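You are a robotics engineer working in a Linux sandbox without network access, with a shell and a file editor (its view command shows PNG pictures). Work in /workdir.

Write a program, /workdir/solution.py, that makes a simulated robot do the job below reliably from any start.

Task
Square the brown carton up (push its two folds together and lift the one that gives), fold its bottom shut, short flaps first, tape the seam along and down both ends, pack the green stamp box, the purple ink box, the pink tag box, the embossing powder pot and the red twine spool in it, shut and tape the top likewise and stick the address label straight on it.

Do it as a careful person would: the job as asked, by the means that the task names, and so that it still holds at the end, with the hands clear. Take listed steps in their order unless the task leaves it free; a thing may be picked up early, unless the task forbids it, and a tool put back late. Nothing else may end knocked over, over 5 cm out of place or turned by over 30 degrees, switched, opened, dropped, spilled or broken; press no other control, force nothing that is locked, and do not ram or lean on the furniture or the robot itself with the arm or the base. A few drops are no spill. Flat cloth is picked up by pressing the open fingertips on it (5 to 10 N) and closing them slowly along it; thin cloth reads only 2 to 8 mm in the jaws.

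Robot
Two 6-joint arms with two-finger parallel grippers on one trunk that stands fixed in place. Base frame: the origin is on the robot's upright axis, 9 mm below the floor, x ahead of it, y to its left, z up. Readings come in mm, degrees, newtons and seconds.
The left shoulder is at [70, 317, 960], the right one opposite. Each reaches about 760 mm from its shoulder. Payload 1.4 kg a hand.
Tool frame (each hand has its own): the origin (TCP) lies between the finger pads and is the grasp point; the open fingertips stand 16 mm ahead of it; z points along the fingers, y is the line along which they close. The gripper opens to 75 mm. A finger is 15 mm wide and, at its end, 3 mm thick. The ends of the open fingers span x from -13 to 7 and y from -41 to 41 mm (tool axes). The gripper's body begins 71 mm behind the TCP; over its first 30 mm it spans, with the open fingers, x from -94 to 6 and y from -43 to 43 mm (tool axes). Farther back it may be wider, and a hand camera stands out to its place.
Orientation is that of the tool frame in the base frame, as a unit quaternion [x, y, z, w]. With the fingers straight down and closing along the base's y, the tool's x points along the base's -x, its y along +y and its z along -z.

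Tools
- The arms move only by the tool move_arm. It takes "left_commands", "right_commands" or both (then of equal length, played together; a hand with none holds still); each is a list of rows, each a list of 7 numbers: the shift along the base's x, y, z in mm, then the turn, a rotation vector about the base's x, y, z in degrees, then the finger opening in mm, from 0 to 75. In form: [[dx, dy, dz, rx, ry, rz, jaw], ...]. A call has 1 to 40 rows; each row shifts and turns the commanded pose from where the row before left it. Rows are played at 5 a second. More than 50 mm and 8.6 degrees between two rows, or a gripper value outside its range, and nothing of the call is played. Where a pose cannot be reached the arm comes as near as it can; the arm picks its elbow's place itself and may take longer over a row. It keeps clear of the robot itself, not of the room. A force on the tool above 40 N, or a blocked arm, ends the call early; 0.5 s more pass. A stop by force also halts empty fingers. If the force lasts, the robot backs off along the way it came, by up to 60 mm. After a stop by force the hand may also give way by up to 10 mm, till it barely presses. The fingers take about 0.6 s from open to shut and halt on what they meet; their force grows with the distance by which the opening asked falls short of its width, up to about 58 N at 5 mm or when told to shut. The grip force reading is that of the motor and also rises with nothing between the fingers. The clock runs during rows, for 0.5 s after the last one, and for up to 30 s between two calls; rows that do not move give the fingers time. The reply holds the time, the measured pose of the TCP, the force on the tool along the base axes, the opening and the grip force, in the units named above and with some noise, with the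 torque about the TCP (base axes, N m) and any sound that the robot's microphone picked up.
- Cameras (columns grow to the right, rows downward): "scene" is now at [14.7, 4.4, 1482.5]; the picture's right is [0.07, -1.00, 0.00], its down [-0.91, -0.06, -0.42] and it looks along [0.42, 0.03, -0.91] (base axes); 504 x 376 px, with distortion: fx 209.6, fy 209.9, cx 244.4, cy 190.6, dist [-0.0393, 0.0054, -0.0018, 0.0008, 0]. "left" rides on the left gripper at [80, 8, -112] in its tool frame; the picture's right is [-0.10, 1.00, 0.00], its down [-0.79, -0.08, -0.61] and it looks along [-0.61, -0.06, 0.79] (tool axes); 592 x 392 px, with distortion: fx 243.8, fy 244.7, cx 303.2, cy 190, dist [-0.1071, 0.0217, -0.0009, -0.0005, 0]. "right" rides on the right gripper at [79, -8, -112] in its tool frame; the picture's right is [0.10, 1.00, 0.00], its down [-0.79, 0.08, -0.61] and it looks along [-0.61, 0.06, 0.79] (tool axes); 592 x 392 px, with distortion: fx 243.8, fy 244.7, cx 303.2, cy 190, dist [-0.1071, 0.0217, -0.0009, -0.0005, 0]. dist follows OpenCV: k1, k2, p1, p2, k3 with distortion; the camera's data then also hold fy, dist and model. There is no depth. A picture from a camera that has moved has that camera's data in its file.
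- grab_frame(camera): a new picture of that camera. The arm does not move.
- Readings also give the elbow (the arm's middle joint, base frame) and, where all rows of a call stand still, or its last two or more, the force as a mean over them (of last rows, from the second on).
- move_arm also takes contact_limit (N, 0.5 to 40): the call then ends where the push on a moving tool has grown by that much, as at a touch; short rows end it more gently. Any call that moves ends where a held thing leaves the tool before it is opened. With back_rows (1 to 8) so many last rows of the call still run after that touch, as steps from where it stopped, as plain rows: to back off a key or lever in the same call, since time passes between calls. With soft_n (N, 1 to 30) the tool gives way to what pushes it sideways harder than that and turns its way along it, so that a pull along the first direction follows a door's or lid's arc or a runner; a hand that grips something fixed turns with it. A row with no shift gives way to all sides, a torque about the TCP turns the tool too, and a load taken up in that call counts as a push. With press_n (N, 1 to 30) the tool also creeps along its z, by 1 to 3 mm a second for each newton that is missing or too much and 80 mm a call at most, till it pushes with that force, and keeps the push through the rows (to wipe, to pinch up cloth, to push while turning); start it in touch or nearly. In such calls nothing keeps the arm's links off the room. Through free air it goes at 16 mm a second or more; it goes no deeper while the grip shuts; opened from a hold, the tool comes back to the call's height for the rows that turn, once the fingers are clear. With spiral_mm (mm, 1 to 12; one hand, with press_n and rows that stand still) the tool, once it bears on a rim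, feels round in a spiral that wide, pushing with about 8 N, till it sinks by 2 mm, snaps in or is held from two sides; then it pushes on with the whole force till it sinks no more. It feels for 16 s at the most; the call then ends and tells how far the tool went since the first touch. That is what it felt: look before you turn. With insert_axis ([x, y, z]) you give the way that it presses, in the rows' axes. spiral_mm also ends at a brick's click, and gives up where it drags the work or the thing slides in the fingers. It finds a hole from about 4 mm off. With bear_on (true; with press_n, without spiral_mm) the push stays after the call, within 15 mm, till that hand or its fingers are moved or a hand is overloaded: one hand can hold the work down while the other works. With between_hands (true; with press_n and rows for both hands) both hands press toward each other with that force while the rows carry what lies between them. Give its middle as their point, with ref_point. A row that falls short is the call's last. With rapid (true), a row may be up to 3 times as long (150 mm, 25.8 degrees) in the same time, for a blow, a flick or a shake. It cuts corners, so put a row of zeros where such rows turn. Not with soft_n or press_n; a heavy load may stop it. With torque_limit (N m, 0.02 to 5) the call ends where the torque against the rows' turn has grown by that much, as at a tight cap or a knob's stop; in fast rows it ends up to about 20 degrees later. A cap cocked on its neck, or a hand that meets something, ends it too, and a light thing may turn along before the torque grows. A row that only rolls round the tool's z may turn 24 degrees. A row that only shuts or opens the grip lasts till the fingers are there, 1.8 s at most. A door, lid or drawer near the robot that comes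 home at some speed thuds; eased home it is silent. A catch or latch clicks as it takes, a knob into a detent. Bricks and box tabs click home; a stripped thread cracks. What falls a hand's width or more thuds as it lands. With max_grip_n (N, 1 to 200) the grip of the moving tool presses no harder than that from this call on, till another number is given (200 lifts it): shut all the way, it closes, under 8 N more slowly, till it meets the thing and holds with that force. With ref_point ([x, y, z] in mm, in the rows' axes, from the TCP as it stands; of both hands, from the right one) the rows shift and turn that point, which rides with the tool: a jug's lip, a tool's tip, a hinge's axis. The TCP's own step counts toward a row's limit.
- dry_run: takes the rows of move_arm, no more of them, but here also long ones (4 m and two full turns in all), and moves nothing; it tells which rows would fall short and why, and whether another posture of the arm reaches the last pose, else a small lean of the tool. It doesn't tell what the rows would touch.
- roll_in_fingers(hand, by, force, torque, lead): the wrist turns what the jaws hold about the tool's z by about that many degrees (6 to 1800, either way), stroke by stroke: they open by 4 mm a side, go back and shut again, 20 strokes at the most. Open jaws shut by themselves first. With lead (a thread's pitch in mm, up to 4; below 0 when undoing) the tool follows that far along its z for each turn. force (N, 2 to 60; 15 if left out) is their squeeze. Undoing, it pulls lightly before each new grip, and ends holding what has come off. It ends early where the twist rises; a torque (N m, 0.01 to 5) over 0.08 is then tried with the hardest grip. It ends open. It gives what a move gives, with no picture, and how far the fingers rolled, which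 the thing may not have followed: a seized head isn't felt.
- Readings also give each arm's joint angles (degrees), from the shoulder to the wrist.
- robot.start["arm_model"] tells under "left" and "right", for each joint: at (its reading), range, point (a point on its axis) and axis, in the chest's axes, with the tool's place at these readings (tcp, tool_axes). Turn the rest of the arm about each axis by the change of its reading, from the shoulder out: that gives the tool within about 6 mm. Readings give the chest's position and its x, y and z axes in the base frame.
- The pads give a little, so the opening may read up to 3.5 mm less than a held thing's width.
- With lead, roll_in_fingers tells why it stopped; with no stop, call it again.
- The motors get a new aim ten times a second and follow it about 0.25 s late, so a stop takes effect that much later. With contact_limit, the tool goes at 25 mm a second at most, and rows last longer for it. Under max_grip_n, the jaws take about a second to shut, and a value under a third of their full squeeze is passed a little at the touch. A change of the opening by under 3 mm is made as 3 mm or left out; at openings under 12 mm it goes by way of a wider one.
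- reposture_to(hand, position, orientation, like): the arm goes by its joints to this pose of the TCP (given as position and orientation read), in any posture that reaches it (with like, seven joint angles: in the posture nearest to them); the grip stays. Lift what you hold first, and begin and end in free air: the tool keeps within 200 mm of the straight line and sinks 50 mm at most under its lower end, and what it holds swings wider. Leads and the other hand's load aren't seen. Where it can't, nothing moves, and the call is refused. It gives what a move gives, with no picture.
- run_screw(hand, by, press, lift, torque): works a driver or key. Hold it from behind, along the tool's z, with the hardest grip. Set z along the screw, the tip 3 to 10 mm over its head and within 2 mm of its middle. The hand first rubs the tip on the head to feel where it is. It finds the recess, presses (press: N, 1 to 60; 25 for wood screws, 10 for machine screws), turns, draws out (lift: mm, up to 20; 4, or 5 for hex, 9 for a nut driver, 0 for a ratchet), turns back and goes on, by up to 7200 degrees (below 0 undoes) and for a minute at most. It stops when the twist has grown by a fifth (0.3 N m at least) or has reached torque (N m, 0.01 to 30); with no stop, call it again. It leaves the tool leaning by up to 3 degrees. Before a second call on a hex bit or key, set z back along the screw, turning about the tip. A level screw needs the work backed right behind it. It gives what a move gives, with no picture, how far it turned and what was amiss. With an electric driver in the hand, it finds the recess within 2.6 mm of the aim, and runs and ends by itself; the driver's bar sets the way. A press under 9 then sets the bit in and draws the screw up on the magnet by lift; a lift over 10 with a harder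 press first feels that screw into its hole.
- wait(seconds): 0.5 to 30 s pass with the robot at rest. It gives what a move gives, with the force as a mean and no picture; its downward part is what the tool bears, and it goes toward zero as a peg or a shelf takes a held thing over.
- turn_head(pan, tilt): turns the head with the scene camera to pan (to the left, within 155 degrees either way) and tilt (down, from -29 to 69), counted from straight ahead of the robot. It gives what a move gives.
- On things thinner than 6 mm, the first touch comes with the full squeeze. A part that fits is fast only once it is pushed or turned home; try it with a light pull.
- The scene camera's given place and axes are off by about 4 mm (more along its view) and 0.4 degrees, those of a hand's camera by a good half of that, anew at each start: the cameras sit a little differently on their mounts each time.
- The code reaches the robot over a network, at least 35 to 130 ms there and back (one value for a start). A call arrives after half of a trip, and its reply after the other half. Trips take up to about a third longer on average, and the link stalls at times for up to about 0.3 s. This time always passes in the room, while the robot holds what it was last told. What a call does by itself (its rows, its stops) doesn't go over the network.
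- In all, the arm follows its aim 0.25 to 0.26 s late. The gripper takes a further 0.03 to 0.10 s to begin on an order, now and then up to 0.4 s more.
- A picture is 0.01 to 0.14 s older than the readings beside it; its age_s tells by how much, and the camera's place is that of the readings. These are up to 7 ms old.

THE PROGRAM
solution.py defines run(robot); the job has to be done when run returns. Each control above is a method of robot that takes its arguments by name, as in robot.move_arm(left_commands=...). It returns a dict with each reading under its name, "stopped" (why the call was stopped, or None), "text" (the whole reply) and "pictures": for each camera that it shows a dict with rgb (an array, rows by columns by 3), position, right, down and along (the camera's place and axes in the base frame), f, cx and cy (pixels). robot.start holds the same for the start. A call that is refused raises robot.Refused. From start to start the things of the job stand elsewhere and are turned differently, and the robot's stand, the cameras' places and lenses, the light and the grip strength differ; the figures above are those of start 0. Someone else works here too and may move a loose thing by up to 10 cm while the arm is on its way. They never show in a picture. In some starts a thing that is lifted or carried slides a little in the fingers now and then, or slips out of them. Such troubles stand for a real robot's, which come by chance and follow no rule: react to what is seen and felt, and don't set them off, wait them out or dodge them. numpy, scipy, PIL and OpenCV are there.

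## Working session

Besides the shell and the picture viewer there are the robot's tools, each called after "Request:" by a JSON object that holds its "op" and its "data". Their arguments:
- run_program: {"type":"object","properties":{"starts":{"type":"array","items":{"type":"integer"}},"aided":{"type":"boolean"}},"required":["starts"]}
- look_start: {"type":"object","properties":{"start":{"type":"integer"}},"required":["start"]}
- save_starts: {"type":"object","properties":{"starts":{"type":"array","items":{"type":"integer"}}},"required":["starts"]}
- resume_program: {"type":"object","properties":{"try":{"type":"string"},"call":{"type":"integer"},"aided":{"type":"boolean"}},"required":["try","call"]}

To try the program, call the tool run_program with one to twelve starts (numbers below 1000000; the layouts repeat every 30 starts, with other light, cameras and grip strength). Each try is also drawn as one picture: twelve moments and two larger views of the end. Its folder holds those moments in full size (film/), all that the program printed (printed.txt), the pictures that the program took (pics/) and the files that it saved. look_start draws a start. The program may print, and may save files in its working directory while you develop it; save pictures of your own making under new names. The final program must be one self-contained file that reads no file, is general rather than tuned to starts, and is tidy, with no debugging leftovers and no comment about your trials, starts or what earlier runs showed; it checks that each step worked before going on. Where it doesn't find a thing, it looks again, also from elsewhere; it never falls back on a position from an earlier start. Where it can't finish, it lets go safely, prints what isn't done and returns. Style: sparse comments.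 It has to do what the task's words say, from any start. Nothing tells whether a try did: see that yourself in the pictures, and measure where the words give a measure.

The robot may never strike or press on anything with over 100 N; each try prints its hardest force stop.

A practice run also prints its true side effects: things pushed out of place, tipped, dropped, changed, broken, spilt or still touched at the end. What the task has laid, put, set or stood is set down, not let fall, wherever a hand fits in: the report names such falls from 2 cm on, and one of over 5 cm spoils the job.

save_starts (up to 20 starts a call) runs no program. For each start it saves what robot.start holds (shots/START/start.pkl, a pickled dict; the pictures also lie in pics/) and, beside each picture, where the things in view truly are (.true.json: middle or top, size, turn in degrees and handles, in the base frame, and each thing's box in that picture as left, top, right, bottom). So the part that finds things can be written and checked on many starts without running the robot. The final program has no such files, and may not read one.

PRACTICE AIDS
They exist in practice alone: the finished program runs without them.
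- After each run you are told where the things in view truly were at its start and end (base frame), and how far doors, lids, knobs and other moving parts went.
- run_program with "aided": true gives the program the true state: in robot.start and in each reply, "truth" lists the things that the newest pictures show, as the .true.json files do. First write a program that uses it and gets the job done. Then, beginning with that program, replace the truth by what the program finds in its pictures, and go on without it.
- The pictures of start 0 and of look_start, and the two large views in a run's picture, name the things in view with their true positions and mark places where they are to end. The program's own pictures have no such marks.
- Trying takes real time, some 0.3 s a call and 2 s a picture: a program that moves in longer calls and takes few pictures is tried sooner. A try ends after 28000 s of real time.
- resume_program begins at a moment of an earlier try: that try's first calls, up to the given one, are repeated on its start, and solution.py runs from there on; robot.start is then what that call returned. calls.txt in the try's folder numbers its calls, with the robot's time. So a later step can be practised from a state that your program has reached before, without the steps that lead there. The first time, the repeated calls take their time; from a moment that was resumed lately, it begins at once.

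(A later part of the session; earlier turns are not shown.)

```bash
cd /workdir && cat src/c_bot.py src/g_bench.py; ps aux | grep -c fk
```

```text
# ---------------------------------------------------------------- motion

STIFFNESS = np.radians(vec(80, 80, 80, 10, 10, 10))
NO_FORCE = np.zeros(3)
FRICTION = vec(0.12, 0.3, 0.28, 0.25, 0.25, 0.22)
FLEX = vec(0.03, 0.035, 0.025, 0.31, 0.7, 0.3)
BACKLASH = -vec(0.12, 0.02, 0, 0.01, 0.02, 0.01)


def detour(start, end, room, spread, wanted):
    """A short path that keeps the room wanted, or as much as its ends allow; and what it lacks of that."""
    s = np.linspace(0, 1, 21)
    bends = np.array([np.interp(s, (0, 0.25, 0.75, 1), shape) for shape in ((0, 1, 0, 0), (0, 0, 1, 0))]).T
    line = start + s[:, None] * (end - start)
    direct = room(line[None])[0]
    need = np.minimum(wanted, np.minimum(direct[0] + 2 * wanted * s, direct[-1] + 2 * wanted * (1 - s)))
    best, lack, random = np.zeros((2, len(start))), need - direct, np.random.default_rng(0)
    for scale in (1, 1, 0.6, 0.4, 0.25, 0.15) if lack.max() > 0.15 * wanted else ():
        tries = best + scale * np.linspace(0, 1.3, 90)[:, None, None] * random.normal(0, spread, (90,) + best.shape)
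        paths = line + bends @ tries
        lacks = np.maximum(need - room(paths), 0)
        i = (dot(lacks, lacks) + 20 * norm(np.diff(paths, axis=1) / spread).sum(1)).argmin()
        best, lack = tries[i], lacks[i]
    return line + bends @ best, lack.max()


def apart(balls, others):
    a, b = balls[..., :3], np.swapaxes(others[..., :3], -1, -2)
    squared = dot(a, a)[..., None] + (b * b).sum(-2)[..., None, :] - 2 * a @ b
    return (np.sqrt(abs(squared)) - balls[..., 3:] - others[..., None, :, 3]).min((-1, -2))


def clearance(balls, solids):
    return np.min([solid.gap(balls).min(-1) for solid in solids], 0, initial=np.inf)


class Arm:
    """The joints are springs: a force is made by aiming beyond the pose wanted."""

    def __init__(self, start, name):
        self.name, self.side = name, 1 if name == "left" else -1
        self.kin, self.told = Kinematics(start, name), Kinematics(start, name)
        self.offset, self.trim, self.sense = np.zeros((3, 6))
        self.mount = np.eye(4)
        self.jaw = np.clip(start[name + "_width"], 0, 75)
        self.release()
        self.read(start)
        self.camera = inv(self.reading) @ camera_pose(start["pictures"][name])
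        self.resync()

    def release(self):
        self.point, self.load, self.thing, self.held = TIP, (TIP, 0), None, None

    def hold(self, thing, grasp, point=None, load=(TIP, 0)):
        """The grasp, the working point and the weight's place are given in the thing's frame."""
        back, corners = inv(grasp), thing.corners[::1 + len(thing.corners) // 36]
        self.thing, self.grasp, self.hold_as = thing, grasp, partial(self.hold, thing, point=point, load=load)
        self.point, self.load = TIP if point is None else apply(back, point), (apply(back, load[0]), load[1])
        self.held = carried(back, np.pad(corners, ((0, 0), (0, 1)), constant_values=4))

    def read(self, reply):
        self.q = self.kin.angles(reply[self.name + "_joint angles"])
        self.reading = pose(reply[self.name + "_position"],
                            Rotation.from_quat(reply[self.name + "_orientation"]).as_matrix())
        self.width = reply[self.name + "_width"]

    def resync(self):
        self.force = NO_FORCE
        self.sent, self.goal = self.reading, self.pose
        self.track = self.kin.solve(self.goal)[0]

    def effort(self, q, force):
        return self.kin.torque(q, self.point, force) + self.kin.torque(q, self.load[0], self.load[1] * Z)

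    def misreading(self, q, effort, sense):
        return self.offset + BACKLASH * sense - FLEX * (self.kin.weight(q) + effort)

    @property
    def pose(self):
        true = self.q + self.misreading(self.q, self.effort(self.q, self.force), self.sense)
        return self.kin.fk(true) @ inv(self.told.fk(self.q)) @ self.reading

    @property
    def tip(self):
        return apply(self.pose, self.point)

    def bearing(self, p):
        return azimuth(np.asarray(p)[:2] - self.kin.base[:2])

    def balls(self, bare=False):
        return self.kin.balls(self.kin.solve(self.pose)[0], self.width, None if bare else self.held)

    def mirrored(self, q):
        return vec(*q) * (-self.side, 1, 1, 1, -self.side, -self.side)

    def room(self, q, solids=(), other=None, jaw=None):
        """Millimetres between the arm in these postures and the robot itself, the solids or the other arm's balls."""
        jaw = self.jaw if jaw is None else jaw
        aimed, balls = self.told.balls(q - self.offset, jaw), self.kin.balls(q, jaw, self.held)[..., 6:, :]
        own = np.minimum(apart(aimed[..., 14:, :], aimed[..., :5, :]), clearance(aimed[..., 6:, :], ROBOT_BODY)) - 10
        return np.minimum(np.minimum(own, clearance(balls, solids)), np.inf if other is None else apart(balls, other) - 10)

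    def command(self, T, force):
        """The pose to send so that the tool comes to rest at T, pushing with this force."""
        kin = self.kin
        q = kin.solve(kin.nearest(T, self.point))[0]
        self.sense = np.clip(self.sense + (q - self.track) / 0.15, -1, 1)
        self.track = q
        effort = self.effort(q, force)
        aim = q - self.misreading(q, effort, self.sense) + effort / STIFFNESS + FRICTION * self.sense + self.trim
        low = np.maximum(kin.low + 0.5, (-180, -180, 20, -180, -180, -180))
        return self.told.fk(np.clip(aim, low, kin.high - 0.5))


class Bot:
    def __init__(self, robot):
        self.robot = robot
        self.arms = self.left, self.right = Arm(robot.start, "left"), Arm(robot.start, "right")
        self.mount = np.eye(4)
        self.heard = ""

    def call(self, name, **arguments):
        try:
            reply = getattr(self.robot, name)(**arguments)
        except self.robot.Refused as refusal:
            raise Failed(f"{name} was refused: {refusal}")
        if "left_position" in reply:
            for arm in self.arms:
                arm.read(reply)
        self.heard += str(reply.get("heard", ""))
        for arm in self.arms:
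            if arm.thing and arm.width < min(np.ptp(arm.thing.corners, axis=0).min() - 2, 8):
                raise self.lose(arm)
        return reply

    def lose(self, arm):
        thing = arm.thing
        thing.values[:2] = (arm.pose @ inv(arm.grasp))[:2, 3]
        arm.release()
        for arm in self.arms:
            arm.resync()
        return Failed(f"the {thing.name} slipped out of the fingers")

    def move(self, paths, speed=35, turn=6.5, jaw=None, **options):
        """Plays waypoints (a pose, or a pose and a force) for one arm or both. False if it ended early."""
        length = max(map(len, paths.values()))
        ways = {}
        for arm, path in paths.items():
            way = [(arm.goal, arm.force)] + [w if isinstance(w, tuple) else (w, NO_FORCE) for w in path]
            ways[arm] = way + way[-1:] * (length + 1 - len(way))
            arm.jaw = arm.jaw if jaw is None else jaw
        rows = []
        for i in range(length):
            legs = {arm: way[i] + way[i + 1] for arm, way in ways.items()}
            n = math.ceil(max(max(norm(B[:3, 3] - A[:3, 3]) / speed, norm(turn_between(A, B)) / turn,
                                  norm(g - f) / 2.5, 1) for A, f, B, g in legs.values()) - 0.01)
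            for s in np.arange(1, n + 1) / n:
                for arm, (A, f, B, g) in legs.items():
                    arm.goal, arm.force = blend(A, B, s, arm.point), f + s * (g - f)
                rows += self.rows_to({arm: arm.command(arm.goal, arm.force) for arm in legs})
        for i in range(0, len(rows), 40):
            reply = self.call("move_arm", **options,
                              **{arm.name + "_commands": [row[arm] for row in rows[i:i + 40]] for arm in paths})
            if reply["stopped"] or "as far as the arm can" in reply["text"] or "would meet" in reply["text"]:
                for arm in paths:
                    arm.resync()
                return False
        return True

    @staticmethod
    def rows_to(commands):
        steps = {arm: np.r_[T[:3, 3] - arm.sent[:3, 3], turn_between(arm.sent, T)] for arm, T in commands.items()}
        n = math.ceil(max(max(norm(step[:3]) / 49, norm(step[3:]) / 8.5, 0.5) for step in steps.values()))
        for arm, T in commands.items():
            arm.sent = T
        return [{arm: [*map(float, step / n), float(arm.jaw)] for arm, step in steps.items()}] * n

    def go(self, arm, *path, **options):
        return self.move({arm: path}, **options)

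    def both(self, path_of, **options):
        return self.move({arm: path_of(arm) for arm in self.arms}, **options)

    def grip(self, arm, jaw, **options):
        self.go(arm, *[(arm.goal, arm.force)] * 2, jaw=jaw, **options)
        return arm.width

    def settle(self, *arms, times=2):
        """Takes out what friction and load leave between the goal and the pose reached."""
        for _ in range(times):
            for arm in arms:
                miss = arm.track - arm.kin.solve(arm.pose)[0]
                beyond = miss * arm.sense < 0
                arm.trim = arm.trim + np.where(beyond, miss - np.clip(miss, -FRICTION, FRICTION), miss)
                arm.sense = np.where(beyond & (abs(miss) > 0.12), np.sign(miss), arm.sense)
            self.move({arm: [arm.goal] for arm in arms})

    def travel(self, goals, solids, jaw=None):
        """Moves one arm or both to free poses, by the joints and around what is in the way."""
        def room(q):
            limits = np.minimum(q - arm.kin.low, arm.kin.high - q).min(-1)
            return np.minimum(arm.room(q, solids, other), 10 * np.minimum(limits, q[..., 2] - 28))

        plans = []
        for order in itertools.permutations(goals):
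            paths, worst = {}, 0
            other = next((arm.balls() for arm in self.arms if arm not in goals), None)
            for arm in order:
                end = arm.kin.solve(arm.kin.nearest(goals[arm], arm.point))[0]
                paths[arm], lack = detour(arm.track, end, room, vec(10, 14, 18, 18, 14, 20), 25)
                other, worst = arm.kin.balls(paths[arm], arm.jaw, arm.held), max(worst, lack)
            plans.append((worst, paths))
            if worst < 8:
                break
        worst, paths = min(plans, key=lambda plan: plan[0])
        if worst > 24:
            raise Failed("there is no free way for the arm")
        ways = {arm: arm.kin.fk(path) for arm, path in paths.items()}
        rows = np.max([[max(norm(B[:3, 3] - A[:3, 3]) / 42, norm(turn_between(A, B)) / 7.5, 1e-3) for A, B in zip(way, way[1:])]
                       for way in ways.values()], 0)
        pace = np.r_[0.4, np.ones(int(rows.sum())), 0.5, 0.2]
        stops = np.interp(pace.cumsum() / pace.sum(), np.r_[0, rows.cumsum() / rows.sum()], range(21))
        for arm in paths:
            arm.trim = 0 * arm.trim
        return self.move({arm: list(arm.kin.fk(np.array([np.interp(stops, range(21), q) for q in path.T]).T))
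                          for arm, path in paths.items()}, 49, 8.5, jaw)


# ---------------------------------------------------------------- the bench

PARKED = 0, -12, 75, 80, 55, 60
SURVEY = [(0, -5, 130, 45, 55, -70), (0, 35, 80, 70, 50, -100), (20, -10, 135, -5, 15, -95), (20, 0, 80, 60, 20, -90),
          (15, 35, 45, 70, -20, -65), (40, 0, 110, 35, -45, -100), (20, 35, 95, 15, -30, -95), (45, 15, 140, -25, -50, -55),
          (20, 10, 95, 50, 0, 0), (0, -20, 115, 65, 0, 0), (0, 25, 50, 80, 40, 20), (35, 10, 60, 75, -10, 40),
          (25, 45, 60, 65, -25, 65), (30, -5, 140, -5, -15, 90), (15, 35, 100, -10, 25, 55), (5, 5, 145, -30, 40, 80),
          (10, 30, 80, 25, 50, 100), (5, -10, 120, 35, 55, 90)]
ROBOT_BODY = [Solid(np.eye(4), (0, 0, 800), (304, 820, 150)), Solid(np.eye(4), (-20, 0, 1200), (130, 130, 800))]
BOXES = {"green": ("green stamp box", (66, 46, 30)), "purple": ("purple ink box", (70, 38, 26)),
         "pink": ("pink tag box", (62, 42, 22))}
FREE_DEPTH = 435


def table_edge(views, z):
    """A frame on the table's front edge, with x pointing into the table."""
    lines = grid(np.arange(170, 440, 4), np.arange(-25, 25.1, 0.5))
    s, c = sincos(lines[:, 1:])
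    along, score = np.arange(-280, 420, 20), 0
    for view in views:
        def plain(depth):
            points = np.stack([lines[:, :1] + depth * c - along * s, depth * s + along * c, 0 * along * c + z], -1)
            return np.where(ROBOT_BODY[0].entry(view.eye, points - 6 * X) < 1, np.nan, lookup(image, view.project(points)))

        colours = view.colours
        image = np.float32(np.where(view.clear, colours.light - colours.strength, np.nan))
        inside = plain(5)
        score += np.nan_to_num(np.clip(inside - plain(-5) - abs(inside - plain(16)), 0, 0.25)).mean(1)
    x, yaw = lines[score.argmax()]
    return frame(x, 0, z, yaw)


class Bench(Bot):
    """The robot with what it knows of the table and the things on it."""

    def __init__(self, robot):
        super().__init__(robot)
        self.things, self.fixed, self.top = [], ROBOT_BODY, Solid(np.eye(4), (700, 0, 720), (1000, 2000, 200))

    def look(self, *cameras):
        names = [getattr(camera, "name", camera) for camera in cameras or ("scene", *self.arms)]
        return [View(self, name, self.call("grab_frame", camera=name)["pictures"][name]) for name in names]

    def obstacles(self, *ignored):
        ignored += self.left.thing, self.right.thing
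        return self.fixed + [solid for thing in self.things if thing not in ignored for solid in thing.bulk]

    def reach(self, goals, jaw=None):
        if not any(self.travel(goals, self.obstacles() + [self.top], jaw) for _ in range(2)):
            raise Failed("the arm was stopped on its way")

    def reach_both(self, goal_of, jaw=0):
        self.reach({arm: goal_of(arm) for arm in self.arms}, jaw)

    def park(self, *arms):
        self.reach({arm: arm.kin.fk(arm.mirrored(PARKED)) for arm in arms or self.arms})

    def find(self, thing, *cameras, **options):
        """Finds a thing again; if it isn't seen near its place, with the arms out of the way and the head turned."""
        if thing.fit(self.look(*cameras), **options):
            return
        self.both(lambda arm: [shifted(arm.goal, 70 * Z)], speed=20)
        self.park()
        for pan in 0, 25, -25:
            self.call("turn_head", pan=pan, tilt=55)
            views = self.look()
            self.call("turn_head", pan=0, tilt=55)
            if thing.fit(views, 200, 180):
                return
        raise Failed(f"the {thing.name} is not to be seen")

    def approach(self, thing, hover, *cameras, jaw=0):
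        """Brings the hands near a thing, and follows it if it turns out to lie elsewhere."""
        for _ in range(4):
            before = thing.frame
            self.reach(hover(), jaw)
            self.find(thing, *cameras)
            if norm((thing.frame - before)[:2, 3]) < 12 and norm(turn_between(before, thing.frame)) < 6:
                return
        raise Failed(f"the {thing.name} does not stay in place")

    def gauge(self, arm, *cameras, droop=2):
        """Measures how the held thing lies in the fingers."""
        def lie(slip):
            return T @ pose(slip[:3], from_rotvec(slip[3:])) @ inv(arm.grasp)

        def shape(slip):
            return arm.thing.parts(lie(slip))[:2]

        views, T = self.look(*cameras), arm.pose
        slips = [refine(views, shape, vec(0, 0, 0, 0, turn, 0), vec(5, 1, 5, droop, 5, 2), 7) for turn in (0, -6, 6)]
        score, best = max((agreement(views, shape(slip)), i) for i, slip in enumerate(slips))
        log("  gauge", score, slips[best]); snap(views, shape(slips[best]))
        if score > 0.35:
            arm.hold_as(inv(lie(slips[best])) @ T)
        return score > 0.35

    def insist(self, action, *arguments):
        for last in False, False, False, True:
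            try:
                return action(*arguments)
            except Failed as trouble:
                log("  TROUBLE", trouble)
                if last:
                    raise

    def depth(self, points):
        return apply(inv(self.edge), points[..., :3])[..., 0]

    def survey(self):
        self.call("turn_head", pan=0, tilt=55)
        views = []
        for posture in SURVEY:
            self.reach_both(lambda arm: arm.kin.fk(arm.mirrored(posture)))
            views += self.look(*self.arms)
        self.park()
        views += self.look()
        calibrate(self, views)
        for arm in self.arms:
            arm.goal = arm.pose
            arm.track = arm.kin.solve(arm.goal)[0]
        self.take_stock(views)

    def take_stock(self, views):
        def best_for(thing, count):
            corners = np.vstack([solid.corners for solid in thing.solids])
            return sorted(views, key=lambda v: v.sees(corners) @ ((corners - v.eye)[:, 2] / norm(corners - v.eye) ** 2))[:count]

        def discover(thing, first, reach):
            if not thing.fit(first, reach, 180) and not thing.fit(best_for(thing, 6), reach + 80, 180):
                raise Failed(f"the {thing.name} is not to be seen")
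            self.things.append(thing)
            return thing

        def measure(thing):
            thing.values = refine(best_for(thing, 8), thing.shape, thing.values, thing.spread + (0, 0, 8, 0), 5)

        scene, self.things = [view for view in views if not view.arm], []
        self.carton = flat = discover(Thing("carton", flat_shape, (460, 80, 740, -90), 14), scene, 300)
        measure(flat)
        if slit_darkness(best_for(flat, 8), flat.frame, 30) > slit_darkness(best_for(flat, 8), flat.frame, -30):
            flat.values[3] += 180
        measure(flat)
        x, y, self.table = flat.values[:3]
        self.gun = discover(Thing("tape gun", gun_shape, (x - 80, y - 300, self.table + 29, 0), 10), scene, 220)
        self.feeder = discover(Thing("label feeder", feeder_shape, (x + 40, y - 460, self.table + 76, 0), 10), scene, 220)
        self.tray = discover(Thing("tray", tray_shape, (x, y + 350, self.table, 0), 12), scene, 240)
        on_tray, close = self.tray.values + (0, 0, 6, 0), scene + best_for(self.tray, 3)
        self.boxes = [discover(Thing(name, partial(box_shape, size, colour), on_tray, 6), close, 150)
                      for colour, (name, size) in BOXES.items()]
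        self.drums = [discover(Thing("embossing powder pot", pot_shape, on_tray, 5, 0), close, 150),
                      discover(Thing("red twine spool", spool_shape, on_tray, 5, 0, 0.18), close, 150)]
        for thing in self.gun, self.feeder:
            measure(thing)
        self.fence(table_edge(scene + best_for(flat, 3), self.table))

    def fence(self, edge):
        """Keeps the arms off the table, its far part and whatever lies beyond the label feeder."""
        self.edge, side = edge, apply(inv(edge), self.feeder.values[:3])[1] - 160
        self.top = Solid(edge, (500, 0, -100), (1000, 3000, 200))
        self.fixed = ROBOT_BODY + [Solid(edge @ pose(FREE_DEPTH * X, rot(Y, 12)), (100, 0, 150), (200, 3000, 400)),
                                   Solid(edge, (0, side - 100, 0), (3000, 200, 3000))]


3
```

```bash
cd /workdir; cat src/z_job.py src/f_things.py; cat dev.sh dev/lg.sh
```

```text
class Job(Labelling):
    def steps(self):
        return [("look at the bench", partial(self.insist, self.survey)),
                ("square the carton up", self.square),
                ("stand it bottom up", self.stand_up),
                ("fold its bottom shut", self.fold_flaps),
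                ("tape its bottom", self.tape),
                ("turn it over", self.turn_over),
                ("pack the goods", self.pack),
                ("fold its top shut", self.fold_flaps),
                ("tape its top", self.tape),
                ("stick the label on", self.stick_label)]

    def let_go(self):
        """Puts back what the hands hold and takes them away."""
        def put_label():
            T = self.feeder.frame @ laying(right, *LAYING[-1])
            self.reach({right: shifted(T, 100 * Z)})
            self.go(right, T, speed=6)
            right.release()
            self.go(right, T, shifted(T, -50 * self.feeder.frame[:3, 0]), jaw=15, speed=6)

        left, right = self.arms
        actions = [lambda: self.both(lambda arm: [arm.pose, shifted(arm.pose, 50 * Z)], speed=10)]
        actions += [partial(self.put, self.origin)] if left.thing else []
        actions += [self.put_gun if right.thing is self.gun else put_label] if right.thing else []
        for action in actions + [self.park]:
            try:
                action()
            except Failed as trouble:
                print(f"While letting go: {trouble}.")


def run(robot):
    job = Job(robot)
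    steps = job.steps()
    for i, (_, step) in enumerate(steps):
        try:
            step()
        except Failed as trouble:
            job.let_go()
            print(f"Stopped because {trouble}. Not done: {'; '.join(words for words, _ in steps[i:])}.")
            return
    print("The carton is packed, taped and labelled.")
# ---------------------------------------------------------------- the things

BOARD, FLAP, HALF_LENGTH, HALF_WIDTH, HALF_HEIGHT = 3.2, 76, 106.6, 76.6, 50.5


def flat_shape(T):
    """The flat carton about its middle on the table; the fold that gives is at +x."""
    lift = rot(Y, -2)
    panels = (T @ pose((-75, 0, 1.6)), 210), (T @ pose((105, 0, 4.2), lift), 150), \
             (T @ pose((-105, 0, 7.5), lift), 150), (T @ pose((75, 0, 10.1)), 210)
    return [Solid(P, (0, 0, 0), size) for P, length in panels
            for size in ((length, 101, BOARD), (length - 4, 253 if length > 200 else 246, BOARD))]


def slit_darkness(views, T, x):
    points = apply(T, grid((-110, -90, -70, 70, 90, 110), x + np.arange(-9, 10), [11])[:, (1, 0, 2)]).reshape(6, -1, 3)
    light = np.vstack([lookup(view.colours.light, view.project(points))[view.sees(points).all(1)] for view in views])
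    return np.mean(np.median(light, 1) - light.min(1))


def gun_shape(T):
    """About the middle of the handle; x toward the roller, y toward the roll."""
    return [Solid(T, (5, 0, 0), (130, 21, 35), "red"), Solid(T, (129, 26, 0), (110, 110, 48), "amber", DRUM),
            Solid(T, (129, 26, 0), (75, 75, 50), "red", DRUM), Solid(T, (234.5, -32.5, 0), (24, 24, 52), "dark", DRUM),
            Solid(T, (150, -3, -27), (190, 50, 3), None)]


def label_shape(T):
    return [Solid(T, (0, 0, 0), (114, 76, 0.4), "white")]


def feeder_shape(T):
    """About the label's middle; the end that stands out over the feeder is at -x."""
    return label_shape(T) + [Solid(T, (31, 0, -38.5), (108, 116, 75), "dark")]


def tray_shape(T):
    return [Solid(T, (0, 0, 5), (170, 280, 10))]


def box_shape(size, colour, T):
    length, width, height = size
    return [Solid(T, height / 2 * Z, size, colour + " white"), Solid(T, height * Z, (length, 0.38 * width, 0.3), colour)]


def pot_shape(T):
    return [Solid(T, 14 * Z, (40, 40, 28), None, DRUM), Solid(T, 33 * Z, (41, 41, 10), "dark", DRUM)]


def spool_shape(T):
    return [Solid(T, 20 * Z, (37, 37, 34), "red", DRUM), Solid(T, 38.5 * Z, (40, 40, 3), "wood", DRUM)]


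class Carton(Thing):
    """The squared carton. Its x runs along the seam; its upper flaps are those at +x, +y, -x and -y."""

    def __init__(self, place):
        super().__init__("carton", None, (*place, 0, 0, 0, 0), 12, need=0.27)
        self.lying, self.bottom_shut, self.table = True, False, place[2]

    def shape(self, values):
        height = HALF_WIDTH * sincos(values[4])[1] + BOARD / 2 if self.lying else HALF_HEIGHT + (4 if self.bottom_shut else FLAP)
        T, skew = frame(*values[:4]) @ pose(height * Z, rot(X, -90 * self.lying)), rot(Z, values[4])
        flaps, rest = [], []
        for i, angle in enumerate(values[5:]):
            wall = T @ pose(R=rot(Z, 90 * i)) @ (pose(skew @ X * HALF_WIDTH) if i % 2 else pose(X * HALF_LENGTH, skew))
            width, half = (210, HALF_HEIGHT) if i % 2 else (150, HALF_HEIGHT - BOARD)
            size = BOARD, width - 4, FLAP
            flaps.append(Solid(wall @ pose(half * Z, rot(Y, -angle)), FLAP / 2 * Z, size))
            rest.append(Solid(wall @ pose(-half * Z, rot(Y, 90 * self.bottom_shut)), -FLAP / 2 * Z, size))
            rest.append(Solid(wall, (0, 0, 0), (BOARD, width, 2 * half)))
        return flaps + rest

    @property
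    def skew(self):
        return self.values[4]

    @property
    def flaps(self):
        return self.values[5:]

    @property
    def rim(self):
        return self.table + 2 * HALF_HEIGHT + (4 if self.bottom_shut else FLAP)

    @property
    def bulk(self):
        solids = self.solids
        corners = apply(inv(self.frame), np.vstack([solid.corners for solid in solids[4:]]))
        return solids[:4] + [Solid(self.frame, (corners.min(0) + corners.max(0)) / 2, np.ptp(corners, axis=0))]

    def scan_flap(self, views, i):
        def score(angle):
            solids = self.shape(np.where(np.arange(9) == 5 + i, angle, self.values))
            outlines = [Outline(view, solids, 5, only=i) for view in views]
            return sum((o.support(2) - np.where(o.inner, 0.2, 0.35)).sum() for o in outlines) - abs(angle - self.flaps[i]) / 8

        self.flaps[i] = max(np.arange(-70, 96, 5), key=score)

    def fit(self, views, reach=110, turn=40, loose=()):
        self.spread = np.r_[10, 10, 1, 6, 1.5 if self.bottom_shut else 5, [10 if i in loose else 1.5 for i in range(4)]]
        before, self.values[2] = self.values, self.table
        if super().fit(views, reach, turn):
            for i in loose:
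                self.scan_flap(views, i)
            self.values = refine(views, self.shape, self.values, self.spread, 3)
            self.score = agreement(views, self.solids)
        if self.score <= 0.45:
            self.values = before
        return self.score > 0.45


#!/bin/bash
# dev.sh UNTIL [run step] : builds a development solution.py; with run+step it embeds that state and prints the call to resume from
cd /workdir; R='""'
if [ -n "$2" ]; then R=$(python3 -c "
import base64,zlib;print(repr(base64.b64encode(zlib.compress(open('runs/$2/state$3.pkl','rb').read())).decode()))")
OMP_NUM_THREADS=1 python3 -c "
exec(open('dev/lib.py').read()); print('resume at call',load('runs/$2/state$3.pkl')[1])"; fi
echo "RESUME=$R" > /tmp/res.py; ./build.py /tmp/res.py "UNTIL=$1" dev/hooks.py $EXTRA
#!/usr/bin/env python3
"""lg.sh RUN STEP [starts] : compact logs from that step on (env TO=n stop, W width, G=regex keep, V=regex drop)"""
import sys,glob,re,os
R,S,*N=sys.argv[1:]; E=os.environ.get
for d in [d for n in N or ['*'] for d in sorted(glob.glob(f'/workdir/runs/{R}_*start{n}'))]:
    print('==',d.split('start')[-1]); on=False; out=[]
    for l in open(d+'/log.txt'):
        m=re.search(r'STEP (\d+)',l)
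        if m: on=int(S)<=int(m[1])<int(E('TO',99))
        if not on or l[0] in ' \n' or 'Traceback' in l or not re.search(E('G','.'),l) or re.search(E('V','^$'),l): continue
        l=re.sub(r' t\d+ +',' ',l.rstrip()); l=re.sub(r' d \[[^]]*\]|fit carton |np.float64','',l).replace(' ]',']').replace(', ',',')
        l=re.sub(r'-?\d+\.\d(?!\d)|-?\d\d+\.\d\d',lambda m:str(round(float(m[0]))),l)
        if ' crack ' in l: print('%s:%s/%s'%tuple(l.split()[2:5]),end=' ')
        else: print(l[:int(E('W',150))])
```

```bash
cd /workdir && TO=3 dev/lg.sh 056 2 31 32 37; TO=3 dev/lg.sh 052 2 9 20 23; ls runs/056_start31 runs/056_start31/film runs/056_start31/pics | head -70; cat dev/hooks.py
```

```text
== 31
102 STEP 2 stand it bottom up
104 ok 0.78 [426 105 740 -87 5 -1 0 3 2] LW=84
107 clamp [-1 109 0] [-2 -110 1]
111 NO 0.25 [450 50 739 94 0 -1 0 3 2] LW=83
118 NO 0.34 [450 50 739 94 0 -1 0 3 2]
123 NO 0.32 [450 50 739 94 0 -1 0 3 2]
128 NO 0.37 [450 50 739 94 0 -1 0 3 2]
<run_path>.Failed: the carton is not to be seen
== 32
90 STEP 2 stand it bottom up
92 ok 0.61 [508 41 728 -93 3 1 -0 0 -1] LW=85
95 clamp [1 109 0] [-2 -109 1]
99 NO 0.27 [455 15 728 91 0 1 -0 0 -1] [435,33,809] -80 LW=82
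106 NO 0.32 [455 15 728 91 0 1 -0 0 -1] [435,33,809] -80
111 NO 0.32 [455 15 728 91 0 1 -0 0 -1]
116 NO 0.33 [455 15 728 91 0 1 -0 0 -1]
<run_path>.Failed: the carton is not to be seen
== 37
121 STEP 2 stand it bottom up
123 ok 0.64 [412 207 752 -84 5 -4 0 3 3] LW=86
126 clamp [-4 104 2] [-6 -98 1]
130 NO 0.22 [454 164 751 104 0 -4 0 3 3] LW=72
137 NO 0.28 [454 164 751 104 0 -4 0 3 3]
142 NO 0.27 [454 164 751 104 0 -4 0 3 3]
147 NO 0.27 [454 164 751 104 0 -4 0 3 3]
<run_path>.Failed: the carton is not to be seen
== 9
91 STEP 2 stand it bottom up
93 ok 0.70 [500 33 740 -93 3 -2 -0 -1 -1] LW=85
96 clamp [2 109 10] [3 -110 8]
100 ok 0.80 [443 4 740 93 -8 0 0 -1 1] [446,17,912] -87 LW=81
== 20
152 STEP 2 stand it bottom up
154 ok 0.70 [403 112 744 -95 6 -1 0 2 3] LW=84
157 clamp [4 109 11] [2 -109 11]
161 ok 0.68 [440 65 741 96 -6 0 0 1 0] [447,72,914] -85 LW=83
== 23
133 STEP 2 stand it bottom up
135 ok 0.70 [391 173 749 -99 4 -1 0 2 2] LW=85
138 clamp [3 109 3] [1 -110 4]
142 ok 0.74 [436 119 746 101 -6 0 -1 1 0] [431,128,919] -79 LW=83
runs/056_start31:
calls.txt
f059_carton.jpg
f059_carton.pkl
f059_embossing.jpg
f059_embossing.pkl
f059_green.jpg
f059_green.pkl
f059_label.jpg
f059_label.pkl
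f059_pink.jpg
f059_pink.pkl
f059_purple.jpg
f059_purple.pkl
f059_red.jpg
f059_red.pkl
f059_tape.jpg
f059_tape.pkl
f059_tray.jpg
f059_tray.pkl
f063_carton.jpg
f063_carton.pkl
f069_carton.jpg
f069_carton.pkl
f073_carton.jpg
f073_carton.pkl
f079_carton.jpg
f079_carton.pkl
f083_carton.jpg
f083_carton.pkl
f102_carton.jpg
f102_carton.pkl
f104_carton.jpg
f104_carton.pkl
f111_carton.jpg
f111_carton.pkl
f118_carton.jpg
f118_carton.pkl
f123_carton.jpg
f123_carton.pkl
f128_carton.jpg
f128_carton.pkl
film
film.png
log.txt
pics
printed.txt
solution.py
state0.pkl
state1.pkl
state2.pkl
survey.pkl

runs/056_start31/film:
00_0s.png
01_18s.png
02_33s.png
03_51s.png
04_85s.png
05_100s.png
06_110s.png
07_129s.png
08_144s.png
09_168s.png
10_177s.png
11_189s.png

runs/056_start31/pics:
000_left.json
000_left.png
# ---- dev hooks (never in the final program)
import pickle, base64, zlib, io, time, traceback
np.set_printoptions(precision=1, suppress=True, linewidth=220)
_D = dict(n=0, t=0, k=0, truth={})
def log(*a):
    s = " ".join(" ".join(str(x).split()) if isinstance(x, np.ndarray) else '%.2f' % x if isinstance(x, float) else str(x) for x in a).replace('[ ', '[').replace('. ', ' ').replace('.]', ']')
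    with open("log.txt", "a") as f: f.write('%d t%.0f %s\n' % (_D['n'], _D['t'], s))
class _Spy:
    def __init__(s, r): s.r = r; s.start = r.start; s.Refused = r.Refused
    def __getattr__(s, name):
        def f(**kw):
            r = getattr(s.r, name)(**kw); _D['n'] += 1; _D['t'] = r.get('time_s', _D['t'])
            for t in r.get('truth') or []: _D['truth'][t['name']] = dict(t, n=_D['n'])
            odd = {k: r[k] for k in r if k not in ('text', 'time_s', 'chest position', 'chest axes', 'head pan, tilt', 'truth', 'pictures', 'taken', 'stops so far') and r[k] is not None and not k.endswith(('_position', '_orientation', '_ft_force', '_wrist_torque', '_width', '_grasp_force', '_joint angles', '_elbow', "tool's z of", 'mean force'))}
            if odd: log('  !!', odd)
            return r
        return f
def _strip(v):
    w = object.__new__(View); w.__dict__ = {k: x for k, x in v.__dict__.items() if k not in ('bot', 'arm', 'colours', 'clear')}; return w
class _P(pickle.Pickler):
    def persistent_id(s, o):
        if isinstance(o, _Spy): return '_robot'
        if (isinstance(o, type) or type(o) is type(log)) and globals().get(o.__name__) is o and o.__module__ == log.__module__: return o.__name__
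class _U(pickle.Unpickler):
    def persistent_load(s, name): return globals().get(name)
def dump(o, fn):
    with open(fn, 'wb') as f: _P(f).dump(o)
def _overlay(v, solids, size=400):
    c = np.vstack([s.corners for s in solids]); p = (c.min(0) + c.max(0)) / 2; r = max(norm(c - p).max(), 60)
    u = v.project(p); s = size / 2.2 / (r * v.K[0, 0] / norm(p - v.eye)); M = np.array([[s, 0, size / 2 - s * u[0]], [0, s, size / 2 - s * u[1]]])
    im = cv2.warpAffine(np.ascontiguousarray(v.rgb[..., ::-1]), M, (size, size), flags=cv2.INTER_CUBIC); o = Outline(v, solids, 4)
    for u, i, s in zip(v.project(o.points) @ M[:, :2].T + M[:, 2], o.inner, o.support() if len(o.points) else []):
        cv2.circle(im, tuple((u * 16).astype(int)), 10, (255, 255, 0) if i else (0, 255, 0) if s > .3 else (0, 0, 255), -1, cv2.LINE_AA, 4)
    return im
def snap(views, solids): cv2.imwrite('g%03d.jpg' % _D['n'], np.hstack([_overlay(v, solids) for v in views[:3]])); dump((solids, [_strip(v) for v in views]), 'g%03d.pkl' % _D['n'])
def _true(name):
    T = {k: t for k, t in _D['truth'].items() if t['n'] > _D['n'] - 3}
    if name == 'carton':
        t = T.get('brown carton inside')
        return (str(t['top']) + ' %d ' % t['yaw'] if t else '') + ' '.join('%s=%d' % (''.join(w[0] for w in n.split()[2:]).upper()[:2], t['now']) for n, t in sorted(T.items()) if 'now' in t and abs(t['now']) > 1.5 and 'back wall' not in n and 'right wall' not in n and not (abs(t['now'] - 90) < 1.1 and ('left' in n or 'right' in n)))
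    return [(t.get('handles', [t['centre']])[0], t['yaw']) for k, t in T.items() if name in k] or ''
def _watch(cls):
    old = cls.fit
    def fit(self, views, *a, **kw):
        before = self.values.copy(); ok = old(self, views, *a, **kw)
        if type(self).fit is fit:
            log('  fit', self.name, 'ok' if ok else 'NO', float(self.score), self.values, 'd', (self.values - before)[:4], _true(self.name))
            fn = 'f%03d_%s' % (_D['n'], self.name.split()[0])
            cv2.imwrite(fn + '.jpg', np.hstack([_overlay(v, self.solids) for v in views[:3]]))
            dump((self, before, [_strip(v) for v in views[:3]], a, kw), fn + '.pkl')
        return ok
    cls.fit = fit
def run(robot):
    for cls in (Thing, Carton): _watch(cls)
    globals()['_robot'] = spy = _Spy(robot)
    if RESUME:
        job, _D['n'], first = _U(io.BytesIO(zlib.decompress(base64.b64decode(RESUME)))).load()
    else: job, first = Job(spy), 0
    _cal = calibrate
    def cal(bot, views):
        r = _cal(bot, views); dump([_strip(v) for v in views], 'survey.pkl'); log('  cal', bot.left.offset, bot.right.offset); return r
    globals()['calibrate'] = cal
    try:
        for i, (words, step) in enumerate(job.steps() + [('end', lambda: None)]):
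            if i < first: continue
            dump((job, _D['n'], i), 'state%d.pkl' % i)
            if i > UNTIL: break
            log('STEP', i, words); step()
        print('reached', i, _D['n'], _D['t'])
    except Exception as e:
        log('FAILED', traceback.format_exc(-3)); print('FAILED', i, _D['n'], repr(e))
```

```bash
cd /workdir && python3 -c "
import cv2,numpy as np,glob
ims=[]
for r in ('056_start31','056_start32','056_start37'):
    fs=sorted(glob.glob('runs/%s/f1*_carton.jpg'%r)+glob.glob('runs/%s/f099_carton.jpg'%r))
    f={'056_start31':'f111','056_start32':'f099','056_start37':'f130'}[r]
    ims.append(cv2.imread('runs/%s/%s_carton.jpg'%(r,f)))
cv2.imwrite('v/m.png',cv2.resize(np.vstack(ims),None,fx=.8,fy=.8,interpolation=cv2.INTER_AREA))
"; diff <(sed -n '/^def against/,/^def folder/p;/def clamp/,/def face/p' runs/052_start9/solution.py) <(sed -n '/^def against/,/^def folder/p;/def clamp/,/def face/p' runs/056_start31/solution.py)
```

```text
2c2
<     """The fingertips on an upright wall, half a span to the arm's side of a frame."""
---
>     """The fingertips on an upright wall, half a span to the arm's side of a frame; they grip only while nearly level."""
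7c7,11
<     return tip_at(p, level(arm, bearing - arm.side * swing, 13)), force * inward
---
>     for dip in range(13, 60, 3):
>         T = tip_at(p, level(arm, bearing - arm.side * swing, dip))
>         if arm.room(arm.kin.solve(T)[0], jaw=0) > 6:
>             break
>     return T, force * inward
30,31c34
<                 hands = {arm: np.array([against(arm, F, HALF_LENGTH)[0] for F in frames[3:]]) for arm in self.arms}
<                 if min(arm.room(arm.kin.solve(poses)[0], ROBOT_BODY, jaw=0).min() for arm, poses in hands.items()) > 12:
---
>                 if all(against(arm, F, HALF_LENGTH + BOARD)[0][2, 2] > -0.25 for F in frames[3:] for arm in self.arms):
```

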